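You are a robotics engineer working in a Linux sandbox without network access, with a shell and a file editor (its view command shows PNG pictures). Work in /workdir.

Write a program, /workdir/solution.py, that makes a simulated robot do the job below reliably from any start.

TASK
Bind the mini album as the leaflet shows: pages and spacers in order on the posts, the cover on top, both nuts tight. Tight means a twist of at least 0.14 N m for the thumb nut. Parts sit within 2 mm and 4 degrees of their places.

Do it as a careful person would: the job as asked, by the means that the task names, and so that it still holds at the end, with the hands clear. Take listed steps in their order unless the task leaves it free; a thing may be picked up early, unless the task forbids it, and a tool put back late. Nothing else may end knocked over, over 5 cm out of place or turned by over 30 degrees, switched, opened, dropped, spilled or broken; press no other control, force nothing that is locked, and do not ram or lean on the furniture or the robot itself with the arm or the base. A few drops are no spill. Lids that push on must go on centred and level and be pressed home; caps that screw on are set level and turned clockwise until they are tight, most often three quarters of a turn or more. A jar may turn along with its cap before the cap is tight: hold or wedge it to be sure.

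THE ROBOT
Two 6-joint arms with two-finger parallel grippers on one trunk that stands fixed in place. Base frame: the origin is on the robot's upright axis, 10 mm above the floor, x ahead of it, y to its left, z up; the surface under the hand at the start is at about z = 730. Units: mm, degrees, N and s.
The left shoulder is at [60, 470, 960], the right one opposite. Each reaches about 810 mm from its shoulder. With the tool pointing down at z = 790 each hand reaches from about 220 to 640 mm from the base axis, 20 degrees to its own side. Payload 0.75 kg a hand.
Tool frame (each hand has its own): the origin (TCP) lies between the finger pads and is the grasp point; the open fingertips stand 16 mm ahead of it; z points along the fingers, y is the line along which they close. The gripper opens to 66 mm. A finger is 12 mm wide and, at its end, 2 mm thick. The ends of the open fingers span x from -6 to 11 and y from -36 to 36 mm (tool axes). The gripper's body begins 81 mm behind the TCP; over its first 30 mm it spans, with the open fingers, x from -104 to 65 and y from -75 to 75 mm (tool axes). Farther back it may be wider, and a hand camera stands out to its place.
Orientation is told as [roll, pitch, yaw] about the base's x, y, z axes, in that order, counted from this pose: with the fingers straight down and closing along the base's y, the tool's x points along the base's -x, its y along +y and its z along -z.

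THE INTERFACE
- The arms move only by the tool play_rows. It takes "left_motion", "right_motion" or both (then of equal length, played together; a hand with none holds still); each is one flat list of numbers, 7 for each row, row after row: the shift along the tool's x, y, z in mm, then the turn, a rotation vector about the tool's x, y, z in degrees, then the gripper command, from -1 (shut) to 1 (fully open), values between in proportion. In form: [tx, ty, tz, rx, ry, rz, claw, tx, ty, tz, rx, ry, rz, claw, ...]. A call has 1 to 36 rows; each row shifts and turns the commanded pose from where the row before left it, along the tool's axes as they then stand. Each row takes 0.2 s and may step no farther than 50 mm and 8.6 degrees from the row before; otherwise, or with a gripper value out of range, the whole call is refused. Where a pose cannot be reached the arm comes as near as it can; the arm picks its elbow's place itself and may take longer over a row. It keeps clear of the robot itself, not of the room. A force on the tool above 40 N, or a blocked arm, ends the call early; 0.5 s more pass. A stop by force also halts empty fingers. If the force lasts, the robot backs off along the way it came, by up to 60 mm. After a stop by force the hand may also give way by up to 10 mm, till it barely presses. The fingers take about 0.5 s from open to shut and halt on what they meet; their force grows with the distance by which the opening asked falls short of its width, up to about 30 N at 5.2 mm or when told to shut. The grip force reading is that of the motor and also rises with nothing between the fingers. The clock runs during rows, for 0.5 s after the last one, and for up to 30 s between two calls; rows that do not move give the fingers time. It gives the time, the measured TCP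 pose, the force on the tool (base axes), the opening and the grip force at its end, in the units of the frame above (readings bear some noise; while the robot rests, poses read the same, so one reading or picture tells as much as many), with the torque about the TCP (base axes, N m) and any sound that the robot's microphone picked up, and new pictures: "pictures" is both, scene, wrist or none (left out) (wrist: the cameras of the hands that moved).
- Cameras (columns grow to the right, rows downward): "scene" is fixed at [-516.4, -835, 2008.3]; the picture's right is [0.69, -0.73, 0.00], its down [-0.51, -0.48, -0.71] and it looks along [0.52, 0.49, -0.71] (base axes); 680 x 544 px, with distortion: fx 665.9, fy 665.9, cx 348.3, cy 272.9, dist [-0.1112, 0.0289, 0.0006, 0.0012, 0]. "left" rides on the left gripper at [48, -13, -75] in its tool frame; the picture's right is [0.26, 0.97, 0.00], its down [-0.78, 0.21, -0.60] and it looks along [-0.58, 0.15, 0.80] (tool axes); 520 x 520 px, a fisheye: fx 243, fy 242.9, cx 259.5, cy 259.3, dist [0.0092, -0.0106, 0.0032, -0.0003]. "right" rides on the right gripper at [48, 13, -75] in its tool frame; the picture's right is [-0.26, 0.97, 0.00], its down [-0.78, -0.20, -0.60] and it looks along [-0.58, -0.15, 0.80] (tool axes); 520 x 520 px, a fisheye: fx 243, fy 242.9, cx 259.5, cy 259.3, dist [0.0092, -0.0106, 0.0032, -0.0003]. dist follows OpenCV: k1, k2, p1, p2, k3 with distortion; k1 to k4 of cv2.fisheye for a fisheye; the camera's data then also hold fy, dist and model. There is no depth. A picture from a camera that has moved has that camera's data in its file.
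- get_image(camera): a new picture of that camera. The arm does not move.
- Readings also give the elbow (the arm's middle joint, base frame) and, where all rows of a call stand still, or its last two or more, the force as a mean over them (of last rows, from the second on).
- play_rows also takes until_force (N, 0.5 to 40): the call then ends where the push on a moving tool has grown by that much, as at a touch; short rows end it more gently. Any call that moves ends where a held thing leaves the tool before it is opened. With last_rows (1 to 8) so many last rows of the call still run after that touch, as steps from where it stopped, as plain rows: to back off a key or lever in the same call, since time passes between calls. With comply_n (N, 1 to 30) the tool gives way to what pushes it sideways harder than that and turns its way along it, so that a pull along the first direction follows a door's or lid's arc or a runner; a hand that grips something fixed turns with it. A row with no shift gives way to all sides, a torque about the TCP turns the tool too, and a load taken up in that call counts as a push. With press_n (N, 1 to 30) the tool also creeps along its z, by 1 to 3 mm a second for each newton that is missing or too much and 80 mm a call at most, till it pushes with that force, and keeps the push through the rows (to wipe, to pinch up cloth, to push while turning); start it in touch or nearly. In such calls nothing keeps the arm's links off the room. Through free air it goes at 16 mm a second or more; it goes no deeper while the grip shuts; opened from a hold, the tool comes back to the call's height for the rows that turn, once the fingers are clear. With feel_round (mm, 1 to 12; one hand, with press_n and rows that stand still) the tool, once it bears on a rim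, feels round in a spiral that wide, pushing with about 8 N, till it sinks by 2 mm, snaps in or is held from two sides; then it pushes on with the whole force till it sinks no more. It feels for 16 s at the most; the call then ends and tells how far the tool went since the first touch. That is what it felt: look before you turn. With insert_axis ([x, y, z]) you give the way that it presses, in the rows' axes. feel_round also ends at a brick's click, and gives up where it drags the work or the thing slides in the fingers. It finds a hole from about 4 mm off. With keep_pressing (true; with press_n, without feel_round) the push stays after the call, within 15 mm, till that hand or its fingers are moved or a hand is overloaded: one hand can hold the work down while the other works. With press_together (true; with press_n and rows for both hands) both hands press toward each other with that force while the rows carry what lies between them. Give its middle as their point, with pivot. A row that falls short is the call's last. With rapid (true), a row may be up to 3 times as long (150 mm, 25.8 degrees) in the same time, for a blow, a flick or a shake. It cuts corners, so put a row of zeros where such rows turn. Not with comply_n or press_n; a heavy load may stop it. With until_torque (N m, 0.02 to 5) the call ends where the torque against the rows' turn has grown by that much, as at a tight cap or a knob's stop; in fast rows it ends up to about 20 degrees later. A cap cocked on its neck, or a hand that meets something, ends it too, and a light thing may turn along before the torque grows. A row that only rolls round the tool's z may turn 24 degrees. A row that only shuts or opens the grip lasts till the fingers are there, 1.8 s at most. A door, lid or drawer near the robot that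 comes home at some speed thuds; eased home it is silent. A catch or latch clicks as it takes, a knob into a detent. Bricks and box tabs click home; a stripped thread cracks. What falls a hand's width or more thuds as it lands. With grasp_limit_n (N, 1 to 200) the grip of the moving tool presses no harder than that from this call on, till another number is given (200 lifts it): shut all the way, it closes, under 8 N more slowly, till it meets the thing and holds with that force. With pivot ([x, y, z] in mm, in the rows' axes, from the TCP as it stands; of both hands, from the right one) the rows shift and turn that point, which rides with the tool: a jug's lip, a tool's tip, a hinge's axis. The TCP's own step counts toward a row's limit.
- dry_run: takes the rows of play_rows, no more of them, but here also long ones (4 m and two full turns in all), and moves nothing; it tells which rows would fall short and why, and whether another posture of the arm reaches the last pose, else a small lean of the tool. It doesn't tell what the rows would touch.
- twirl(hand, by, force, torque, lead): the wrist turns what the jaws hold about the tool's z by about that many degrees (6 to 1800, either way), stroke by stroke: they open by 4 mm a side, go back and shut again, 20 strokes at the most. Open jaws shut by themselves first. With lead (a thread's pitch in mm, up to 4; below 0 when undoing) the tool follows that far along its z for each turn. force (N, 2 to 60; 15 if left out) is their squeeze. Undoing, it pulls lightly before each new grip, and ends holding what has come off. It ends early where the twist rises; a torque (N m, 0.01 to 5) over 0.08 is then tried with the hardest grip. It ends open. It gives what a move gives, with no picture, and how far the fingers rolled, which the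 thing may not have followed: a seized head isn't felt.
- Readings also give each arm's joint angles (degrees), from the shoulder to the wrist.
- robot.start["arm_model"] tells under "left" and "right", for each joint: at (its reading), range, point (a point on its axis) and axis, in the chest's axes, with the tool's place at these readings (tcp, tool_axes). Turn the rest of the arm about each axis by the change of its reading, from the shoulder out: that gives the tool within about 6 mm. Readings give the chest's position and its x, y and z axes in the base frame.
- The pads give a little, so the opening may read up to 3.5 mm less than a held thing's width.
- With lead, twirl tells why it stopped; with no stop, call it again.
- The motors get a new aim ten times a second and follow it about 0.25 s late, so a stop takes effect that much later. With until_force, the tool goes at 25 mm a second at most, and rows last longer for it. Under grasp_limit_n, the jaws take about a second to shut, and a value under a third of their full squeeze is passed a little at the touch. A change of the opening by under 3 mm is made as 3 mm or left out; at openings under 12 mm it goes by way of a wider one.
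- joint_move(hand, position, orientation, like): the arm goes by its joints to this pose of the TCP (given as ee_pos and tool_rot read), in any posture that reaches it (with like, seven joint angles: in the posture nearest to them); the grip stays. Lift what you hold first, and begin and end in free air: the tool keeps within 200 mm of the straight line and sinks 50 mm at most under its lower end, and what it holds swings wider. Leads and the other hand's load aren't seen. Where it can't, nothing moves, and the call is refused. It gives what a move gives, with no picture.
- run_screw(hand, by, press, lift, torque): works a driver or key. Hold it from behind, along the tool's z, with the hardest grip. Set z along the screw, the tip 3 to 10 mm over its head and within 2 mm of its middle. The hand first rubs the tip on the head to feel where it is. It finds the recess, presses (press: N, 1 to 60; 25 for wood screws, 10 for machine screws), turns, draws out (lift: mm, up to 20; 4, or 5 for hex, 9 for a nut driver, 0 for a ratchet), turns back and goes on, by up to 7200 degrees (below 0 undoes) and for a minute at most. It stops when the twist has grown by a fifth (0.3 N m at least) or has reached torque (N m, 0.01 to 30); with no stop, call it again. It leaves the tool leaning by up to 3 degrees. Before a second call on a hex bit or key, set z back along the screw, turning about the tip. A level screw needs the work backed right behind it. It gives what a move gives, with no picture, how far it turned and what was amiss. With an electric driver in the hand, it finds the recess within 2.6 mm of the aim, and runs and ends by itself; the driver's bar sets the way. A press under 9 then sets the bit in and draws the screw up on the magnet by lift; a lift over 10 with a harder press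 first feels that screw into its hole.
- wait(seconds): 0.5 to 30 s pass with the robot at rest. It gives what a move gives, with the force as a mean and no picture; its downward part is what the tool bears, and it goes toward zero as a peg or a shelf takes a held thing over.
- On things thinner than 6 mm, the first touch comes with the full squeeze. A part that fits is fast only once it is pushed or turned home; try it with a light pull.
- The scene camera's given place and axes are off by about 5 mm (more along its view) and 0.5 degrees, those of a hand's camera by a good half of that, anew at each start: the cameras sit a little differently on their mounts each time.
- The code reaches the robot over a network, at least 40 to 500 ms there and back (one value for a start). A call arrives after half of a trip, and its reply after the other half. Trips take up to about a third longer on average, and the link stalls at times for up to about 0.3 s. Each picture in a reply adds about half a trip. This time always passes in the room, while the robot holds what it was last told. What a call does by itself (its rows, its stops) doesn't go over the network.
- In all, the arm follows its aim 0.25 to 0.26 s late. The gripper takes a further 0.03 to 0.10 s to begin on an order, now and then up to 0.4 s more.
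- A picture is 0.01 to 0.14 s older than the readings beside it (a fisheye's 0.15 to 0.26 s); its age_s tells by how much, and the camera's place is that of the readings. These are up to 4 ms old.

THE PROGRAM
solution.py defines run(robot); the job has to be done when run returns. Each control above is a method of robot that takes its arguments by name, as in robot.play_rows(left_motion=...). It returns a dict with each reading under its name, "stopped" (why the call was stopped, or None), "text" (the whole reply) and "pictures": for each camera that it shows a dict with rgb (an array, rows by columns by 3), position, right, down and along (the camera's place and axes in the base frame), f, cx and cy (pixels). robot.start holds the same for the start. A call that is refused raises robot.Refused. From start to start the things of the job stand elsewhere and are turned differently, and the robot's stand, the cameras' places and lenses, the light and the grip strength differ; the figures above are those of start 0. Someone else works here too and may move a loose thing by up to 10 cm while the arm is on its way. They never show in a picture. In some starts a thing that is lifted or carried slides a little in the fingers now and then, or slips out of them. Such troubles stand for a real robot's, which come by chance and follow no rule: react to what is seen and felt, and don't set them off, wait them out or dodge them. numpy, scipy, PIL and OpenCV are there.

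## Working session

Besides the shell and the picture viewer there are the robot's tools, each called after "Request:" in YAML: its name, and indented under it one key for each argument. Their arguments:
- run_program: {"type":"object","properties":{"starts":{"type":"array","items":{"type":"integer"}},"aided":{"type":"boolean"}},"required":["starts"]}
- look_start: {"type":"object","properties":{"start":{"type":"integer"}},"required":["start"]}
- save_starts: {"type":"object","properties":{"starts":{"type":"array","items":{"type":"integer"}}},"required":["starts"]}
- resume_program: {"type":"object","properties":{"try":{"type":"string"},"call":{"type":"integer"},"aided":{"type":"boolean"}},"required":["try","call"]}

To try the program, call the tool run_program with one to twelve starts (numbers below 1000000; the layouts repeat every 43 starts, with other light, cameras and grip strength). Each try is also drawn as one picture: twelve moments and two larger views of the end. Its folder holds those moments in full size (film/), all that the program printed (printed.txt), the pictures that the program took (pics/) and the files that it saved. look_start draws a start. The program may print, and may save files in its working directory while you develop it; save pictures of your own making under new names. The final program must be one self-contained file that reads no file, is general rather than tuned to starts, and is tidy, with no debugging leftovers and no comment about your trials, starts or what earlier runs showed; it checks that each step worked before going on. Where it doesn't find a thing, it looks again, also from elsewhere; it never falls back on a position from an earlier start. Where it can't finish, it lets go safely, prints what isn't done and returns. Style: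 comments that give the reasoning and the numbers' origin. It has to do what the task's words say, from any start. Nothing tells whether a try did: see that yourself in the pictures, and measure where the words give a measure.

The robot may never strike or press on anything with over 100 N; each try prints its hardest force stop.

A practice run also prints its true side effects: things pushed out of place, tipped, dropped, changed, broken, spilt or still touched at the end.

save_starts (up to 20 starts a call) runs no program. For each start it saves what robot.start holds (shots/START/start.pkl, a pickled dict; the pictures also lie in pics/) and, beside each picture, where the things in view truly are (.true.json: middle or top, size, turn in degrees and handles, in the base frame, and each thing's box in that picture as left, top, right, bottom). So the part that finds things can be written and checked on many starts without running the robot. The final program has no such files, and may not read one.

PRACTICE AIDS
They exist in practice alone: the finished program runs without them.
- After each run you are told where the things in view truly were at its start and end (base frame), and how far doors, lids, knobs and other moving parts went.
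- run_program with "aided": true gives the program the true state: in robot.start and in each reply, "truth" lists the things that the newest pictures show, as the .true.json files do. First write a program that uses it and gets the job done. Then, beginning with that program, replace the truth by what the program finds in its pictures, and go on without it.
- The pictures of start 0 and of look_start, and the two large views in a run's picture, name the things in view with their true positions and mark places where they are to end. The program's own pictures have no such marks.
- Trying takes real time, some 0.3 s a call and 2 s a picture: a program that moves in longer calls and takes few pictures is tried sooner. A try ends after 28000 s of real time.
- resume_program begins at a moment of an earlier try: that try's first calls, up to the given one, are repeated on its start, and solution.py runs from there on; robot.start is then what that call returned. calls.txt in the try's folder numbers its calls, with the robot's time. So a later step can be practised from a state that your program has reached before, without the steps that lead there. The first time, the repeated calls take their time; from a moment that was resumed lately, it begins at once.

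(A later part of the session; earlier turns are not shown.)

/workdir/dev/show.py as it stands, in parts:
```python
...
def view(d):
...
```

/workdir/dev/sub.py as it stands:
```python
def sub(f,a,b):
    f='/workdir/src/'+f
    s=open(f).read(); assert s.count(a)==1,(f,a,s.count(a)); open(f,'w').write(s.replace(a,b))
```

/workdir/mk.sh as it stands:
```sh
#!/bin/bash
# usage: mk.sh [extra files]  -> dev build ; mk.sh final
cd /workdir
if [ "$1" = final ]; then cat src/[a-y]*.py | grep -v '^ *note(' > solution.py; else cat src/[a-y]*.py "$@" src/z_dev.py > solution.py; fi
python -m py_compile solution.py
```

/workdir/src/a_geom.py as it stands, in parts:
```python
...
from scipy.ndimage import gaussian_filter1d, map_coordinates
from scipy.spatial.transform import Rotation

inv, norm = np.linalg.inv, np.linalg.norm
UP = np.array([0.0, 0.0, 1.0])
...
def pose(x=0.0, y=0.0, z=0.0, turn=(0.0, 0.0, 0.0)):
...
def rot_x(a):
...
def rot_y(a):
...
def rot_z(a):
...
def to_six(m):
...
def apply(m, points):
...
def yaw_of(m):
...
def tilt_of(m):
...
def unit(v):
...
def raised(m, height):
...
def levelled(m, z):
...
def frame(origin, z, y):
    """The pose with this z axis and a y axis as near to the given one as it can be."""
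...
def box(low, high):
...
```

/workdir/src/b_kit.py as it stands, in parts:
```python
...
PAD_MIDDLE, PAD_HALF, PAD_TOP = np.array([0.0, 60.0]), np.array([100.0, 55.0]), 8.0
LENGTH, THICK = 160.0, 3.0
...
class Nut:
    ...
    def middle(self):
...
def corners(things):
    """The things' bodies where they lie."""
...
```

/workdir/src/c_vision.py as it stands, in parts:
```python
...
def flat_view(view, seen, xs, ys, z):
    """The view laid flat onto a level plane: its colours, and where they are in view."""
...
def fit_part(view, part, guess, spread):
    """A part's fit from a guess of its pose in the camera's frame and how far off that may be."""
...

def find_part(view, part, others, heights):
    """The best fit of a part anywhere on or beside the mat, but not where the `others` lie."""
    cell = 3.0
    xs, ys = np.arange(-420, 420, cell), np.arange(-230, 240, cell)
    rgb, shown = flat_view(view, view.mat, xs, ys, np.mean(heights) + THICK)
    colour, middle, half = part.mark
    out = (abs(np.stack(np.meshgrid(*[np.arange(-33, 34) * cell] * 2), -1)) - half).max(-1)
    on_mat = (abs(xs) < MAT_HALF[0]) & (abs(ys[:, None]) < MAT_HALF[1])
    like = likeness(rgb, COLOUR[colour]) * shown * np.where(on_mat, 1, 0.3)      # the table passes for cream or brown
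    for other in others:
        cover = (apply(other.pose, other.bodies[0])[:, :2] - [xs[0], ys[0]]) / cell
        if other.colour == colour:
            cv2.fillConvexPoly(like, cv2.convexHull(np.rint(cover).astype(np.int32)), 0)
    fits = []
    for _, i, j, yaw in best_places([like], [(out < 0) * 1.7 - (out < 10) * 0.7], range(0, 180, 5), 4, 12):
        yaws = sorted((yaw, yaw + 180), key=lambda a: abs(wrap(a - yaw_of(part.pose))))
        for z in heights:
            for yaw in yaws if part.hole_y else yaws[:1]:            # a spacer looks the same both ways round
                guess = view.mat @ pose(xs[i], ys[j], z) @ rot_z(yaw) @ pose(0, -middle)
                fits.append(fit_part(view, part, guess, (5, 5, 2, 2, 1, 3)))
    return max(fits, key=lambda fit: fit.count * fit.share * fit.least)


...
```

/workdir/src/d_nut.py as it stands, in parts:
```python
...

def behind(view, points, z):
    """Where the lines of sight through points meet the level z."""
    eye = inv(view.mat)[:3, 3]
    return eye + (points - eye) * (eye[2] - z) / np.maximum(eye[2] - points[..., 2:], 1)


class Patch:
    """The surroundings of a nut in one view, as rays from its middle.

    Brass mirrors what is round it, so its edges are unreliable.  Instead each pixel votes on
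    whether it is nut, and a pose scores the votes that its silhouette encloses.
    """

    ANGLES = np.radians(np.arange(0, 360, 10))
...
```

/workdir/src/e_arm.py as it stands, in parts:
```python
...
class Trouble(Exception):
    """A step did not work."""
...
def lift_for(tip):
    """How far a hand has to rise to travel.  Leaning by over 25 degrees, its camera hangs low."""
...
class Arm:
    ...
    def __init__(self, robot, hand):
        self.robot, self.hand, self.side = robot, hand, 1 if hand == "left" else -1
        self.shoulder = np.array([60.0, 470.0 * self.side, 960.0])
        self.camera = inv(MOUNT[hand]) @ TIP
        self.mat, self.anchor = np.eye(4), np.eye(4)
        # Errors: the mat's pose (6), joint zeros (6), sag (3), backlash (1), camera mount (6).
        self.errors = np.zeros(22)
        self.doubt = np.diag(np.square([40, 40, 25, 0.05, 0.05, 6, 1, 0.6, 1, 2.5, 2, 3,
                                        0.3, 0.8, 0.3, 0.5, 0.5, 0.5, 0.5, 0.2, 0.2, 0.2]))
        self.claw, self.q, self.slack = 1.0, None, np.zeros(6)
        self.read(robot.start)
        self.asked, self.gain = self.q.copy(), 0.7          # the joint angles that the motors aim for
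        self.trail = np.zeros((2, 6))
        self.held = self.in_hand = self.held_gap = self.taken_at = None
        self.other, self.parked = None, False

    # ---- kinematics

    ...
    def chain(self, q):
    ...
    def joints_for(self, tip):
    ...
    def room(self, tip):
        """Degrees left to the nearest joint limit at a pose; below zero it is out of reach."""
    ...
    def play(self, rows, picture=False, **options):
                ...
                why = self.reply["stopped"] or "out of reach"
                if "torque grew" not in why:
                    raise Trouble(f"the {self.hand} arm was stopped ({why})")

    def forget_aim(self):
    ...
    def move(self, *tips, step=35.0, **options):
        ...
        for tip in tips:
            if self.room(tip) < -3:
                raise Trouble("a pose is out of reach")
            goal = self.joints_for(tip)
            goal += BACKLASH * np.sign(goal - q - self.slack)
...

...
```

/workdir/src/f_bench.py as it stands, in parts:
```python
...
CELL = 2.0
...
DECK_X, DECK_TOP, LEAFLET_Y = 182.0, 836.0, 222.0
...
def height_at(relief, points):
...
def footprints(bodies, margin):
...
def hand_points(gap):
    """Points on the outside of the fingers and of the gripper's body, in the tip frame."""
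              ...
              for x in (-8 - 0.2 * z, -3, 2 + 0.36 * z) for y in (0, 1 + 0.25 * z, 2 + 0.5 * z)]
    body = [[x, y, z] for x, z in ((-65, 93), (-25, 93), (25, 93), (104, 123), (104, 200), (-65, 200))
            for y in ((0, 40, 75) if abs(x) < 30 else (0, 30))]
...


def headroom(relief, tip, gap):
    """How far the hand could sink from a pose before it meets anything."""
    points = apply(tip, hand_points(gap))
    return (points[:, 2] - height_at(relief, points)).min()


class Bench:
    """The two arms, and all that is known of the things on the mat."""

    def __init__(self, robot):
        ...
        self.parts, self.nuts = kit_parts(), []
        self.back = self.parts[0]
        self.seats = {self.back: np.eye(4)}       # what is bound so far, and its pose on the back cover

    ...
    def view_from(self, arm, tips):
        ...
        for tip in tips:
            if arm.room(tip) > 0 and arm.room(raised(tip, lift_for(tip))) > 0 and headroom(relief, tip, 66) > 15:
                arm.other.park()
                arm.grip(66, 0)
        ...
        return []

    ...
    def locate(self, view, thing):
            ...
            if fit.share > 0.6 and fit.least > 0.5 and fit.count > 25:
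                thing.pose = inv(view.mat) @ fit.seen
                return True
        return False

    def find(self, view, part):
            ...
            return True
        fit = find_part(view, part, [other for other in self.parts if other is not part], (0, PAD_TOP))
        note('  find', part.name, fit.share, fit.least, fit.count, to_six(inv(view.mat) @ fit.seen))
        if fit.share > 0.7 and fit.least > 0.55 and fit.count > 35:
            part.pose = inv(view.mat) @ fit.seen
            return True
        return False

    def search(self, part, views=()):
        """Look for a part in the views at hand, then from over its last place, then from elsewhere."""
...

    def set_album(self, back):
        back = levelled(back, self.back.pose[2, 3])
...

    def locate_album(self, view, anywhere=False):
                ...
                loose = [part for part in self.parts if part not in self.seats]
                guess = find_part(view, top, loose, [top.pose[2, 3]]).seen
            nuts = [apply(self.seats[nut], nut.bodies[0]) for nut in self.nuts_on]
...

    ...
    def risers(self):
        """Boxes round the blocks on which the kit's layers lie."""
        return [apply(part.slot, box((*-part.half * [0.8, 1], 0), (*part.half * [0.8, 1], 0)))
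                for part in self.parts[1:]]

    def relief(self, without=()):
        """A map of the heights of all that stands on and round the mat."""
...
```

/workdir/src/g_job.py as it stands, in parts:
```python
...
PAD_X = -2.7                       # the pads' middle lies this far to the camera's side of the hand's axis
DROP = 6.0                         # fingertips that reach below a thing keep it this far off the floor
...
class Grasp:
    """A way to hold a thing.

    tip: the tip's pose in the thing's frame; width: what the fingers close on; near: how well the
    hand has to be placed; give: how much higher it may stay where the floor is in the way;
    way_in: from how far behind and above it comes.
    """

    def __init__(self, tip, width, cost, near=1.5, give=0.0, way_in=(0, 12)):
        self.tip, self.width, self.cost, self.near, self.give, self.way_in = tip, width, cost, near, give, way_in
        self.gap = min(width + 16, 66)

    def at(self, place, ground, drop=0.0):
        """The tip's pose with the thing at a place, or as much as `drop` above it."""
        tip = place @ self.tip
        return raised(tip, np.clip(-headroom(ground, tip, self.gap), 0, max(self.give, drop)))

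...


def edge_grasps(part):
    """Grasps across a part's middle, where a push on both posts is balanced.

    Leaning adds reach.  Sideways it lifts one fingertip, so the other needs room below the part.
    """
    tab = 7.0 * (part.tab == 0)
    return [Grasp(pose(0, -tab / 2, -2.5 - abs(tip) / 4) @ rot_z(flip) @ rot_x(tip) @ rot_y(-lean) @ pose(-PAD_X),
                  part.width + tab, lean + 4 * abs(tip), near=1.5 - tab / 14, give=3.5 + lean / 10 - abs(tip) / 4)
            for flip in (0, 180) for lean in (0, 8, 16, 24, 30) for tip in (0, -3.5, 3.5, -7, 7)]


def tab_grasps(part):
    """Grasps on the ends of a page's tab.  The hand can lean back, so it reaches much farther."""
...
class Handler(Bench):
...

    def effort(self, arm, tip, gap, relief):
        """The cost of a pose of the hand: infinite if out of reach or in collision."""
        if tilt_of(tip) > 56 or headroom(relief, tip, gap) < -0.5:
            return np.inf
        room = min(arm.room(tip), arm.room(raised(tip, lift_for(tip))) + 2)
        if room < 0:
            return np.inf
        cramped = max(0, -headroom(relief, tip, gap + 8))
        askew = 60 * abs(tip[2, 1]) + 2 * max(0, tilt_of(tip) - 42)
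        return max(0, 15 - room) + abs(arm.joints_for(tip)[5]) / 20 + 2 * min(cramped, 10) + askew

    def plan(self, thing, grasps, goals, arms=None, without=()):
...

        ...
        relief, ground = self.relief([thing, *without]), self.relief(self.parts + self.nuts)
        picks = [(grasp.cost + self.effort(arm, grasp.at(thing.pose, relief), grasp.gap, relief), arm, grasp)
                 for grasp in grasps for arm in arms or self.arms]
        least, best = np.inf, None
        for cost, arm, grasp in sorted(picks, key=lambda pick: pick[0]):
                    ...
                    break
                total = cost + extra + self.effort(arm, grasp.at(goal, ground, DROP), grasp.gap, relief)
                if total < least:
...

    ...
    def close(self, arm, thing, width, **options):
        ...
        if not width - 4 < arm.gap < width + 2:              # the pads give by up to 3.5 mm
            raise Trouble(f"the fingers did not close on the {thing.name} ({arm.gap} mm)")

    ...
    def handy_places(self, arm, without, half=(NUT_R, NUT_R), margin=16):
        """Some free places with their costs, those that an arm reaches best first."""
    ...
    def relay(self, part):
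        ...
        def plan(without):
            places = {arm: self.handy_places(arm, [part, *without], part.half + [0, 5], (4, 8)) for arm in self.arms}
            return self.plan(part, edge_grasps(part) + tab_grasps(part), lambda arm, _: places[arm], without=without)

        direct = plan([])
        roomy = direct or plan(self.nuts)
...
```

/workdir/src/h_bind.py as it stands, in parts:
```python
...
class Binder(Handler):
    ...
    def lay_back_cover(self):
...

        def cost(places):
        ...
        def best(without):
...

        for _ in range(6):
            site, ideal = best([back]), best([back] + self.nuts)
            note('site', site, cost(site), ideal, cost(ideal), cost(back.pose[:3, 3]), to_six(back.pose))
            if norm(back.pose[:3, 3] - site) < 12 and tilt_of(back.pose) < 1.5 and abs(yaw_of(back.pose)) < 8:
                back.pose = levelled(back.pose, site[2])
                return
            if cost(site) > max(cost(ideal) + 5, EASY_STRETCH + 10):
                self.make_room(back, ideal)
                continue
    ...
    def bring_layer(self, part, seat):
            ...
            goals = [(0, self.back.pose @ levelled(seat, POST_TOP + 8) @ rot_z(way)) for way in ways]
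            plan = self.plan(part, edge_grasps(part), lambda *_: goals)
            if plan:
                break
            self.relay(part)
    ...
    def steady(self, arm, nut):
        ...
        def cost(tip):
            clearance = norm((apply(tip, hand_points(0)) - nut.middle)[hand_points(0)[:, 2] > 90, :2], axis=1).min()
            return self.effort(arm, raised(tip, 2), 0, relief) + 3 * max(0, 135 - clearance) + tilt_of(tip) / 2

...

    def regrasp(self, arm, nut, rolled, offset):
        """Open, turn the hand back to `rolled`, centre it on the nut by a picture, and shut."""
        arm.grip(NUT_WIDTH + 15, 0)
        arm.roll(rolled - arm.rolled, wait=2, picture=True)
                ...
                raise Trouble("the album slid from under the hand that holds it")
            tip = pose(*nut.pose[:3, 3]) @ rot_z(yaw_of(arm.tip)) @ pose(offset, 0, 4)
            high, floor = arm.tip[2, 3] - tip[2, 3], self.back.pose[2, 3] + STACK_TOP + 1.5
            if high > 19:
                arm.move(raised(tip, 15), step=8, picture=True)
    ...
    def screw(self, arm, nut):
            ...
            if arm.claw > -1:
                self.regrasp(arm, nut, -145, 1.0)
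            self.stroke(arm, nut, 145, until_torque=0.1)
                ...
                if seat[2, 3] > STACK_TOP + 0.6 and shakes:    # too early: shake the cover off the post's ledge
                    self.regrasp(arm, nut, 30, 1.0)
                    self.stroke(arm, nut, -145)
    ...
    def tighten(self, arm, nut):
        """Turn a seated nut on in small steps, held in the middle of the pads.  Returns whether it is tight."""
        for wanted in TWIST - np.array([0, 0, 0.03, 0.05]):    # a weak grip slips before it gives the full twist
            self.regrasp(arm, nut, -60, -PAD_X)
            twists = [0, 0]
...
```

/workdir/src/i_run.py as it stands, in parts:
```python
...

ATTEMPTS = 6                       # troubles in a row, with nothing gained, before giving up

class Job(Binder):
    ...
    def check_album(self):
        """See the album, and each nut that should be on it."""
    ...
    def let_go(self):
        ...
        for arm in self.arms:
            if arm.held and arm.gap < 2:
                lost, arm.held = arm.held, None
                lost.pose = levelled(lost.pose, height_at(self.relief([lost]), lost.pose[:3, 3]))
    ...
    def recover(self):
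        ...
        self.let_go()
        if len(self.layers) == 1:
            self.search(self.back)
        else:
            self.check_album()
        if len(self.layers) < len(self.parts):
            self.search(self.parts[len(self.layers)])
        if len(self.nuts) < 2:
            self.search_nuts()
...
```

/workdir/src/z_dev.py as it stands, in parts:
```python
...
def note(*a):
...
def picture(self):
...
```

```bash
cd /workdir/dev && cat > e1.py <<'EOF'
from sub import sub
# exact risers
sub('f_bench.py','''        """Boxes round the blocks on which the kit's layers lie."""
        return [apply(part.slot, box((*-part.half * [0.8, 1], 0), (*part.half * [0.8, 1], 0)))
                for part in self.parts[1:]]
''','''        """The blocks on which the kit's layers lie, two in each slot."""
        return [apply(part.slot, box((x - 4.5, -reach, -PAD_TOP), (x + 4.5, reach, 0)))
                for part in self.parts[1:] for reach in [min(part.half[1], 22) + 0.5] for x in (-35, 35)]
''')
# knuckle
sub('f_bench.py','''    body = [[x, y, z] for x, z in''','''    finger += [[-33, gap / 2 + y, 60] for y in (4, 28)]         # the knuckle
    body = [[x, y, z] for x, z in''')
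sub('f_bench.py','''

class Bench:''','''

def shuns_deck(arm, tip, gap):
    """Whether the robot will take a pose.  It keeps off its deck by its readings, which may be 20 mm out."""
    x, _, z = apply(arm.chain(arm.joints_for(tip)), hand_points(gap)).T
    return ((x > DECK_X + 6) | (z > DECK_TOP + 8)).all()


class Bench:''')
sub('f_bench.py','''            if arm.room(tip) > 0 and arm.room(raised(tip, lift_for(tip))) > 0 and headroom(relief, tip, 66) > 15:
''','''            room = min(arm.room(tip), arm.room(raised(tip, lift_for(tip))))
            if room > 0 and headroom(relief, tip, 66) > 15 and shuns_deck(arm, tip, 66):
''')
sub('g_job.py','''        if room < 0:
            return np.inf
''','''        if room < 0 or not shuns_deck(arm, tip, gap):
            return np.inf
''')
sub('g_job.py','''        return max(0, 15 - room) + abs(arm.joints_for(tip)[5]) / 20 + 2 * min(cramped, 10) + askew
''','''        tried = sum(max(0, 60 - norm(apply(tip - failed, hand_points(gap)), axis=1).max()) for failed in arm.failures)
        return max(0, 15 - room) + abs(arm.joints_for(tip)[5]) / 20 + 2 * min(cramped, 10) + askew + tried
''')
sub('e_arm.py','''        self.other, self.parked = None, False
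''','''        self.other, self.parked = None, False
        self.failures = []                                  # poses at which it was stopped or missed its grasp
''')
sub('e_arm.py','''                if "torque grew" not in why:
''','''                if "torque grew" not in why:
                    self.failures += [self.tip] * (self.gap > 2 and not self.held)
''')
sub('g_job.py','''            raise Trouble(f"the fingers did not close''','''            arm.failures.append(arm.tip)
            raise Trouble(f"the fingers did not close''')
EOF
python e1.py; grep -h '!!' ../runs/03[6-9]*/notes.txt | sed -E 's/^\[[^]]*\] *//' | cut -c1-150 | sed -E 's/[0-9.]+/N/g' | sort | uniq -c | sort -rn | head -20
```

```text
      5 !! play_rows None {'right hand out of reach, approached as far as the arm can': "row N (row N: the arm would meet the robot's body; short by N mm an
      4 !! play_rows stopped in row N (right hand): the torque grew by the amount asked; the commanded pose is now the measured one {'stopped in row N (righ
      3 !! play_rows stopped in row N (left hand): the torque grew by the amount asked; the commanded pose is now the measured one {'stopped in row N (left ha
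      3 !! play_rows stopped in row N (left hand): the held thing left the tool; the commanded pose is now the measured one {'stopped in row N (left hand)': '
      2 !! play_rows stopped in row N (left hand): the torque grew by the amount asked; the commanded pose is now the measured one {'stopped in row N (left 
      1 !! play_rows stopped in row N (right hand): the torque grew by the amount asked; the commanded pose is now the measured one {'stopped in row N (right 
      1 !! play_rows stopped in row N (right hand): the held thing left the tool; the commanded pose is now the measured one {'stopped in row N (right hand)':
      1 !! play_rows stopped in row N (right hand): the held thing left the tool; the commanded pose is now the measured one {'stopped in row N (right hand)
      1 !! play_rows stopped in row N (left hand): the held thing left the tool; the commanded pose is now the measured one {'stopped in row N (left hand)':
      1 !! play_rows None {'right hand out of reach, approached as far as the arm can': "row N (row N: the arm can't take that pose from this posture; short b
```

```bash
cd /workdir/dev && cat > e2.py <<'EOF'
from sub import sub
sub('e_arm.py','''                if "torque grew" not in why:
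                    self.failures += [self.tip] * (self.gap > 2 and not self.held)
''','''                if "torque grew" not in why:
                    self.failures += [self.tip] * ("left the tool" not in why)
''')
sub('e_arm.py','''            if self.room(tip) < -3:
''','''            if self.room(tip) < -3:
                self.failures.append(tip)
''')
sub('i_run.py','''            if arm.held and arm.gap < 2:
''','''            if arm.held and arm.gap < arm.held_gap - 5:
''')
# keep the site
sub('h_bind.py','''        for _ in range(6):
            site, ideal = best([back]), best([back] + self.nuts)
            note('site', site, cost(site), ideal, cost(ideal), cost(back.pose[:3, 3]), to_six(back.pose))
            if norm(back.pose[:3, 3] - site) < 12 and tilt_of(back.pose) < 1.5 and abs(yaw_of(back.pose)) < 8:
                back.pose = levelled(back.pose, site[2])
                return
''','''        for _ in range(6):
            site, ideal = best([back]), best([back] + self.nuts)
            note('site', site, cost(site), ideal, cost(ideal), cost(back.pose[:3, 3]), to_six(back.pose))
            for good in self.sites + [site]:
                if norm(back.pose[:3, 3] - good) < 12 and tilt_of(back.pose) < 1.5 and abs(yaw_of(back.pose)) < 8:
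                    back.pose, self.sites = levelled(back.pose, good[2]), [good]
                    return
''')
sub('f_bench.py','''        self.back = self.parts[0]
''','''        self.back, self.sites = self.parts[0], []
''')
# tighten
sub('h_bind.py','''    def regrasp(self, arm, nut, rolled, offset):
        """Open, turn the hand back to `rolled`, centre it on the nut by a picture, and shut."""
''','''    def regrasp(self, arm, nut, rolled, offset=1.0, height=4.0):
        """Open, turn the hand back to `rolled`, centre it on the nut by a picture, and shut."""
''')
sub('h_bind.py','pose(offset, 0, 4)','pose(offset, 0, height)')
sub('h_bind.py','STACK_TOP + 1.5\n','STACK_TOP + 1\n')
sub('h_bind.py','self.regrasp(arm, nut, -145, 1.0)','self.regrasp(arm, nut, -145)')
sub('h_bind.py','self.regrasp(arm, nut, 30, 1.0)','self.regrasp(arm, nut, 30)')
sub('h_bind.py','self.regrasp(arm, nut, -60, -PAD_X)','self.regrasp(arm, nut, -60, -PAD_X, 2.8)')
sub('h_bind.py','''TWIST - np.array([0, 0, 0.03, 0.05]):    # a weak''','''TWIST - np.array([0, 0.01, 0.03, 0.05, 0.07]):    # a weak''')
EOF
python e2.py; cat show.py | head -50; cat lib.py | head -30; cat exp.py | head -40
```

```text
from lib import *
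import functools
@functools.lru_cache
def load(run): return pickle.load(open(glob.glob(f'/workdir/runs/{run}')[0]+'/log.pkl','rb'))
def view(d):
    v=View(d['lens'],d['gap'],d['cam']);v.mat=d['mat'];v.placed=d['placed'];return v
if __name__=='__main__':
    ims=[];opt=[a for a in sys.argv[1:] if a[0].isalpha()];k=2 if 'z' in opt else 1
    for a in sys.argv[1:]:
        if a in opt: continue
        if '_' in a: V=load(a)['views'];run=a.split('start')[-1];continue
        i=int(a);d=V[i];im=cv2.resize(d['lens']['rgb'],None,fx=k,fy=k,interpolation=cv2.INTER_CUBIC)
        if 'f' in opt:
            for f in d['fits'][-1:] if 'l' in opt else d['fits']:
                if not f['mat'] or 'm' in opt: dots(im,f['px'][f['found']],(0,255,0),k);dots(im,f['px'][~f['found']],(255,0,0),k)
        im=im[220:660,280:760] if k==2 else im[:440]
        ims.append(label(np.ascontiguousarray(im),f"s{run} v{i%len(V)} c{d['call']} {d['hand']} {'>'.join(d['stack'][-4:-2])}"))
    wr('/workdir/dev/a.png',tile(ims,min(len(ims),3)))
import sys,pickle,glob,time,json,os
exec(''.join(open(f).read() for f in sorted(glob.glob('/workdir/src/[a-y]*.py'))))
np.set_printoptions(suppress=True,precision=2,linewidth=200)
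def wr(f,im): cv2.imwrite(f,np.ascontiguousarray(np.clip(im,0,255).astype(np.uint8)[...,::-1]))
def tile(ims,c):
    ims=list(ims)+[ims[0]*0]*(-len(ims)%c);return np.vstack([np.hstack(ims[i:i+c]) for i in range(0,len(ims),c)])
TIPF=pose(0,0,16)@np.diag([-1.,1,-1,1])
MNT=dict(left=from_six([48,-13,-75,-31.09,-23.88,72.46]),right=from_six([48,13,-75,-25.82,-33.42,100.78]))
def readcam(p):
    u,_,v=np.linalg.svd(np.c_[p['right'],p['down'],p['along']]);M=np.eye(4);M[:3,:3]=u@v;M[:3,3]=p['position'];return M
def mkview(r,h): return View(r['pictures'][h],r[h+'_finger_gap'],inv(MNT[h])@TIPF)
def big(v,k=1): return cv2.resize(v.lens['rgb'],None,fx=k,fy=k,interpolation=cv2.INTER_CUBIC)
def dots(im,U,col,k=1,r=.8):
    for u in U: cv2.circle(im,tuple((((u+.5)*k-.5)*16).astype(int).tolist()),int(r*16),col,-1,cv2.LINE_AA,4)
    return im
def drawfit(im,f,k=1):
    if hasattr(f,'trace'): dots(im,f.trace.pixels[f.found],(0,255,0),k);dots(im,f.trace.pixels[~f.found],(255,0,0),k)
    return im
def label(im,t): cv2.putText(im,t,(4,14),0,.45,(0,0,0),3);cv2.putText(im,t,(4,14),0,.45,(255,255,255),1);return im
def truths(s):
    T={}
    for c in ['scene','left','right']:
        for t in json.load(open(f'/workdir/shots/{s}/pics/000_{c}.true.json'))['things']: T[(t['name'],tuple(t['centre']))]=t
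    b=[t for t in T.values() if t['name']=='album project board'][0]
    return pose(*b['centre'][:2],b['foot_top_z'][1]-8)@rot_z(b['yaw']),list(T.values())
def run(robot):
    job = restore(Job(robot), STATE)
    arm = job.arms[0]; nut = job.nut_on(arm)
    for k in range(9):
        try: job.regrasp(arm, nut, -60, -PAD_X)
        except Trouble as e: note('TROUBLE', e); break
        T, G = [], []
        for _ in range(10):
            arm.roll(5); T.append(round(arm.twist * 100)); G.append(arm.gap)
        note('CURVE', T, G)
    job.release(arm); arm.other.move(raised(arm.other.tip, 35), step=12); arm.other.park(); arm.park()
    a = job.arms[1]
    for y in (-124,):
      for yaw, lean in ((0,0),(30,0),(60,0),(90,0),(120,0),(180,0),(0,30),(60,30),(90,30)):
        out = []
        for z in (750, 775, 800, 850):
            at = a.chain(a.asked) @ inv(TIP)
            p1 = pose(380, y, z) @ rot_z(yaw) @ rot_y(-lean) @ inv(TIP); p2 = pose(-280) @ p1
            r = robot.dry_run(right_motion=[*to_six(inv(at) @ p1), 1, *to_six(inv(p1) @ p2), 1])
            out.append(r['text'][-200:].replace('\n', ' '))
        note('DRY', yaw, lean, out)
```

```bash
cd /workdir/dev && cat > e3.py <<'EOF'
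from sub import sub
sub('a_geom.py','from scipy.spatial','from scipy.optimize import linprog\nfrom scipy.spatial')
# sweep
sub('f_bench.py','''def headroom(relief, tip, gap):
    """How far the hand could sink from a pose before it meets anything."""
    points = apply(tip, hand_points(gap))
    return (points[:, 2] - height_at(relief, points)).min()
''','''def headroom(relief, tip, *gaps):
    """How far the hand could sink from a pose before it meets anything, at any of these openings."""
    points = apply(tip, np.vstack([hand_points(gap) for gap in gaps]))
    return (points[:, 2] - height_at(relief, points)).min()


def resting(relief, part, place):
    """How a part lies that is let go over a place: on the plane over all under it that is lowest in the middle."""
    x, y = np.meshgrid(*[np.arange(1 - half, half, CELL) for half in part.half])
    rows, flat = np.c_[x.ravel(), y.ravel(), np.ones(x.size)], levelled(place, 0)
    a, b, height = linprog(UP, -rows, -height_at(relief, apply(flat, rows)), bounds=(None, None)).x
    return flat @ frame(UP * height, unit(np.array([-a, -b, 1])), (0, 1, 0))
''')
sub('g_job.py','''    tip: the tip's pose in the thing's frame; width: what the fingers close on; near: how well the
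    hand has to be placed; give: how much higher it may stay where the floor is in the way;
    way_in: from how far behind and above it comes.
    """

    def __init__(self, tip, width, cost, near=1.5, give=0.0, way_in=(0, 12)):
        self.tip, self.width, self.cost, self.near, self.give, self.way_in = tip, width, cost, near, give, way_in
        self.gap = min(width + 16, 66)
''','''    tip: the tip's pose in the thing's frame; width: what the fingers close on; near: how well the
    hand has to be placed; give: how much higher it may stay where the floor is in the way;
    way_in: from how far behind and above it comes; play: how much wider the fingers open.
    """

    def __init__(self, tip, width, cost, near=1.5, give=0.0, way_in=(0, 12), play=16):
        self.tip, self.width, self.cost, self.near, self.give, self.way_in = tip, width, cost, near, give, way_in
        self.gap = min(width + play, 66)
''')
sub('g_job.py','headroom(ground, tip, self.gap)','headroom(ground, tip, self.gap, self.width + 3)')
sub('g_job.py','''def edge_grasps(part):
    """Grasps across a part's middle, where a push on both posts is balanced.

    Leaning adds reach.  Sideways it lifts one fingertip, so the other needs room below the part.
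    """
    tab = 7.0 * (part.tab == 0)
    return [Grasp(pose(0, -tab / 2, -2.5 - abs(tip) / 4) @ rot_z(flip) @ rot_x(tip) @ rot_y(-lean) @ pose(-PAD_X),
                  part.width + tab, lean + 4 * abs(tip), near=1.5 - tab / 14, give=3.5 + lean / 10 - abs(tip) / 4)
            for flip in (0, 180) for lean in (0, 8, 16, 24, 30) for tip in (0, -3.5, 3.5, -7, 7)]
''','''def edge_grasps(part, x=0.0):
    """Grasps across a part.  In its middle, a push on both posts is balanced.

    Leaning adds reach.  Sideways it lifts one fingertip, so the other needs room below the part.
    """
    tab = 7.0 * (part.tab is not None and abs(x - part.tab) < 20)
    return [Grasp(pose(x, -tab / 2, -2.5 - abs(tip) / 4) @ rot_z(flip) @ rot_x(tip) @ rot_y(-lean) @ pose(-PAD_X),
                  part.width + tab, lean + 4 * abs(tip) + abs(x) + 5 * (16 - play), near=1.0 if tab or play < 16 else 1.5,
                  give=3.5 + lean / 10 - abs(tip) / 4, play=play)
            for flip in (0, 180) for lean in (0, 8, 16, 24, 30) for tip in (0, -3.5, 3.5, -7, 7) for play in (16, 8)]
''')
sub('g_job.py','''    def effort(self, arm, tip, gap, relief):
        """The cost of a pose of the hand: infinite if out of reach or in collision."""
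        if tilt_of(tip) > 56 or headroom(relief, tip, gap) < -0.5:
''','''    def effort(self, arm, tip, relief, gap=0, width=0):
        """The cost of a pose of the hand that shuts from `gap` to `width`: infinite if out of reach or in collision."""
        if tilt_of(tip) > 56 or headroom(relief, tip, gap, width + 3) < -0.8:
''')
sub('g_job.py','''        picks = [(grasp.cost + self.effort(arm, grasp.at(thing.pose, relief), grasp.gap, relief), arm, grasp)
                 for grasp in grasps for arm in arms or self.arms]
''','''        picks = [(grasp.cost + self.effort(arm, tip, relief, grasp.gap, grasp.width), arm, grasp)
                 for grasp in grasps for tip in [grasp.at(thing.pose, relief)] for arm in arms or self.arms]
''')
sub('g_job.py','self.effort(arm, grasp.at(goal, ground, DROP), grasp.gap, relief)','self.effort(arm, grasp.at(goal, ground, DROP), relief, grasp.gap, grasp.width)')
sub('h_bind.py','self.effort(arm, raised(tip, 2), 0, relief)','self.effort(arm, raised(tip, 2), relief)')
sub('g_job.py','''            places = {arm: self.handy_places(arm, [part, *without], part.half + [0, 5], (4, 8)) for arm in self.arms}
            return self.plan(part, edge_grasps(part) + tab_grasps(part), lambda arm, _: places[arm], without=without)

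''','''            places = {arm: self.handy_places(arm, [part, *without], part.half + [0, 5], (4, 10)) for arm in self.arms}
            return self.plan(part, grasps, lambda arm, _: places[arm], without=without)

        grasps = tab_grasps(part) + [grasp for x in (0, -42, 42, -60, 60) for grasp in edge_grasps(part, x)]
''')
# finding
sub('c_vision.py','''def find_part(view, part, others, heights):
    """The best fit of a part anywhere on or beside the mat, but not where the `others` lie."""
    cell = 3.0
''','''def behind(view, points, z):
    """Where the lines of sight through points meet the level z."""
    eye = inv(view.mat)[:3, 3]
    return eye + (points - eye) * (eye[2] - z) / np.maximum(eye[2] - points[..., 2:], 1)


def find_part(view, part, others, lay):
    """The best fit of a part anywhere on or beside the mat, but not where the `others` lie.

    lay(place) gives the poses in which it may lie at about a place.
    """
    cell, height = 3.0, 10.0
''')
sub('c_vision.py','flat_view(view, view.mat, xs, ys, np.mean(heights) + THICK)','flat_view(view, view.mat, xs, ys, height)')
sub('c_vision.py','''        for z in heights:
            for yaw in yaws if part.hole_y else yaws[:1]:            # a spacer looks the same both ways round
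                guess = view.mat @ pose(xs[i], ys[j], z) @ rot_z(yaw) @ pose(0, -middle)
                fits.append(fit_part(view, part, guess, (5, 5, 2, 2, 1, 3)))
''','''        spot = np.array([xs[i], ys[j], height])
        for yaw in yaws if part.hole_y else yaws[:1]:                # a spacer looks the same both ways round
            for guess in lay(pose(*spot) @ rot_z(yaw) @ pose(0, -middle)):
                mark = apply(guess, (0, middle, THICK))
                guess = pose(*behind(view, spot, mark[2]) - mark) @ guess
                spread = (5, 5, 2, 2, 1, 3) if tilt_of(guess) < 1 else (5, 5, 4, 8, 3, 4)
                fits.append(fit_part(view, part, view.mat @ guess, spread))
''')
sub('d_nut.py','''def behind(view, points, z):
    """Where the lines of sight through points meet the level z."""
    eye = inv(view.mat)[:3, 3]
    return eye + (points - eye) * (eye[2] - z) / np.maximum(eye[2] - points[..., 2:], 1)


''','')
sub('f_bench.py','''                thing.pose = inv(view.mat) @ fit.seen
                return True
        return False
''','''                self.set_part(thing, inv(view.mat) @ fit.seen)
                return True
        return False

    def set_part(self, part, found):
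        """Take a pose found for a part.  What it lies flat on tells its height better than a picture."""
        rest = resting(self.relief([part]), part, found)
        part.pose = rest if tilt_of(rest) < 0.1 and abs(apply(found - rest, part.holes)).max() < 1.5 else found
''')
sub('f_bench.py','''        fit = find_part(view, part, [other for other in self.parts if other is not part], (0, PAD_TOP))
''','''        relief = self.relief([part])

        def lay(place):
            poses = [resting(relief, part, place @ pose(x, y)) for x, y in ((8, 0), (-8, 0), (0, 9), (0, -9), (0, 0))]
            return {tuple(np.rint(m[2] * [20, 10, 0, 0.3])): m for m in poses}.values()     # one of each kind

        fit = find_part(view, part, [other for other in self.parts if other is not part], lay)
''')
sub('f_bench.py','''            part.pose = inv(view.mat) @ fit.seen
            return True
''','''            self.set_part(part, inv(view.mat) @ fit.seen)
            return True
''')
sub('f_bench.py','find_part(view, top, loose, [top.pose[2, 3]]).seen','find_part(view, top, loose, lambda place: [levelled(place, top.pose[2, 3])]).seen')
sub('f_bench.py','''    def set_album(self, back):''','''    def covers_album(self, part):
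        return (footprints(corners([part]), 0) & footprints(corners(self.layers), 0)).any()

    def set_album(self, back):''')
sub('h_bind.py','''            plan = self.plan(part, edge_grasps(part), lambda *_: goals)
            if plan:
''','''            lies_well = tilt_of(part.pose) < 4 and not self.covers_album(part)
            plan = lies_well and self.plan(part, edge_grasps(part), lambda *_: goals)
            if plan:
''')
sub('i_run.py','''        if len(self.layers) == 1:
            self.search(self.back)
        else:
            self.check_album()
        if len(self.layers) < len(self.parts):
            self.search(self.parts[len(self.layers)])
''','''        due = self.parts[len(self.layers):][:1] if self.sites else []
        for part in due:
            self.search(part)
        if not any(self.covers_album(part) for part in due):
            if len(self.layers) == 1:
                self.search(self.back)
            else:
                self.check_album()
''')
EOF
python e3.py; cd ..; ./mk.sh; cd dev; time python sim.py | grep -v 'examine 2' | cut -c1-220
```

```text
 0 ok bac:r0 blu:r0 fir:r4 yel:l0 sec:l0 gre:l0 fro:r0 thu:r12 ->0 thu:l0 thu:r0 c239 p86 3s
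      right examine>close_views>view_from>travel>move hand -4 [  86.5 -108.9   58.8] held 99 other 364
 1 ok bac:r16 blu:r0 fir:r0 yel:l0 sec:l0 gre:l8 fro:r0 thu:l30 ->0 thu:l0 thu:r0 c243 p87 3s
 2 ok bac:r16 blu:r0 fir:r0 yel:l0 sec:l0 gre:l0 fro:r0 thu:l0 thu:r0 c227 p80 2s
 3 ok thu:r0 ->0 bac:l8 blu:r0 fir:r0 yel:l0 sec:l0 gre:l0 fro:r0 thu:r0 ->0 thu:l0 thu:r0 c259 p94 8s
 4 ok bac:l16 blu:r9 fir:r0 yel:l0 sec:l0 gre:l0 fro:r0 thu:r10 ->0 thu:l0 thu:r0 c243 p87 16s
 5 ok thu:r0 ->0 bac:r0 blu:r0 fir:r0 yel:l0 sec:l0 gre:l0 fro:r0 thu:l40 ->100 thu:l45 ->0 thu:l0 thu:r0 c271 p101 5s
 6 ok bac:l0 blu:r8 fir:r8 yel:l0 sec:l0 gre:l0 fro:r8 thu:l17 ->90 thu:l45 ->0 thu:l0 thu:r15 ->0 thu:r0 c274 p101 5s
 7 ok thu:l0 ->0 bac:r0 blu:r0 fir:r0 yel:l0 sec:l0 gre:l0 fro:r0 thu:l0 thu:r0 c243 p87 3s
 8 ok thu:l0 ->0 bac:l0 blu:r0 fir:r0 yel:l0 sec:l0 gre:l0 fro:r0 thu:l0 thu:l25 ->0 thu:r0 c259 p94 4s
 9 ok bac:r8 blu:r0 fir:r0 yel:l0 sec:l0 gre:l0 fro:r0 thu:r32 ->5 thu:l0 thu:r20 ->0 thu:r0 c255 p93 4s
10 ok thu:r0 ->0 bac:l0 blu:r0 fir:r0 yel:l0 sec:l7 gre:l0 fro:r0 thu:l0 thu:r0 c241 p86 3s
11 ok thu:r0 ->0 bac:l0 blu:l24 blu:l0 fir:r0 yel:l0 sec:l0 gre:l0 fro:r16 thu:l10 ->0 thu:l0 thu:r0 c267 p99 4s
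12 ok bac:l0 blu:r16 fir:r0 yel:l0 sec:l0 gre:l0 fro:r0 thu:l20 ->0 thu:l0 thu:r45 ->0 thu:r0 c257 p93 4s
13 ok bac:r16 blu:r0 fir:r0 yel:l0 sec:l0 gre:l0 fro:r0 thu:r35 ->0 thu:l0 thu:r0 c242 p87 3s
14 ok bac:l16 blu:r0 fir:r0 yel:l0 sec:l0 gre:l0 fro:r0 thu:l0 thu:l50 ->5 thu:r0 c243 p87 3s
15 ok thu:r0 ->0 thu:r0 ->0 bac:l8 blu:r30T blu:l0 fir:r0 yel:l0 sec:l0 gre:l0 fro:r0 thu:r15 ->0 thu:l0 thu:r0 c285 p106 28s
16 ok thu:l0 ->0 bac:l0 blu:r11 fir:r0 yel:l0 sec:l0 gre:l0 fro:r0 thu:l0 thu:l10 ->0 thu:r0 c257 p94 15s
17 ok bac:l0 blu:r0 fir:r0 yel:l16 sec:l0 gre:l30T gre:r8 fro:r0 thu:r25 ->0 thu:l0 thu:r0 c253 p92 7s
18 ok bac:r8 blu:r0 fir:r0 yel:l8 sec:l0 gre:l30T gre:r0 fro:r0 thu:r45 ->5 thu:l20 ->0 thu:l0 thu:r18 ->0 thu:r0 c279 p105 10s
      right shift>carry>pick>pick>move hand -46 [-62.5 206.7  -7.1] held 99 other 471
19 ok bac:l0 blu:r30 fir:r0 yel:l0 sec:l0 gre:l0 fro:r0 thu:l0 thu:l30 ->0 thu:r0 c243 p87 3s
20 ok bac:r24 blu:r0 fir:r0 yel:l0 sec:l0 gre:l16 fro:r0 thu:l0 thu:r40 ->0 thu:r0 c240 p87 3s
21 ok bac:r16 blu:r0 fir:r0 yel:l0 sec:l0 gre:l0 fro:r0 thu:l15 ->0 thu:l0 thu:r0 c242 p87 15s
22 ok bac:r0 blu:r42T blu:r0 fir:r0 yel:l0 sec:l0 gre:l0 fro:r4 thu:l4 ->10 thu:l0 thu:r0 c251 p92 3s
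23 ok thu:r10 ->0 bac:r0 blu:r0 fir:r0 yel:l0 sec:l0 gre:l16 fro:r0 thu:l0 thu:r0 c245 p87 4s
24 ok thu:l0 ->0 bac:r16 blu:r0 fir:r0 yel:l0 sec:l0 gre:l0 fro:r0 thu:l0 thu:r0 c244 p87 3s
25 ok thu:l0 ->0 thu:l0 ->0 bac:l0 blu:l30 blu:l0 fir:r0 yel:l0 sec:l0 gre:l0 fro:r0 thu:l0 thu:l20 ->0 thu:r0 c283 p106 10s
26 ok thu:l0 ->0 bac:r0 blu:r0 fir:r0 yel:l0 sec:l0 gre:l16 fro:r0 thu:l0 thu:r0 c243 p87 3s
27 ok thu:l0 ->0 bac:l0 blu:r0 fir:r0 yel:l0 sec:l0 gre:l16 fro:r0 thu:l0 thu:r15 ->0 thu:r0 c258 p94 4s
28 ok thu:r0 ->0 bac:l24 blu:r0 fir:r0 yel:l0 sec:l0 gre:l0 fro:r0 thu:l0 thu:r0 c244 p87 3s
29 ok thu:l0 ->0 thu:r0 ->0 bac:r16 blu:r0 fir:r0 yel:l0 sec:l0 gre:l0 fro:r0 thu:l0 thu:r0 c258 p94 4s
real	1m34.999s
user	3m4.288s
sys	0m0.382s
```

```bash
cd /workdir/dev && cat > e4.py <<'EOF'
from sub import sub
sub('f_bench.py','''(0, -9), (0, 0))]
''','''(0, -9), (0, 0))]
            poses.append(levelled(place, height_at(relief, place[:3, 3])))
''')
sub('i_run.py','ATTEMPTS = 6 ','ATTEMPTS = 8 ')
EOF
python e4.py; cd ..; ./mk.sh
```

```text
(no output)
```

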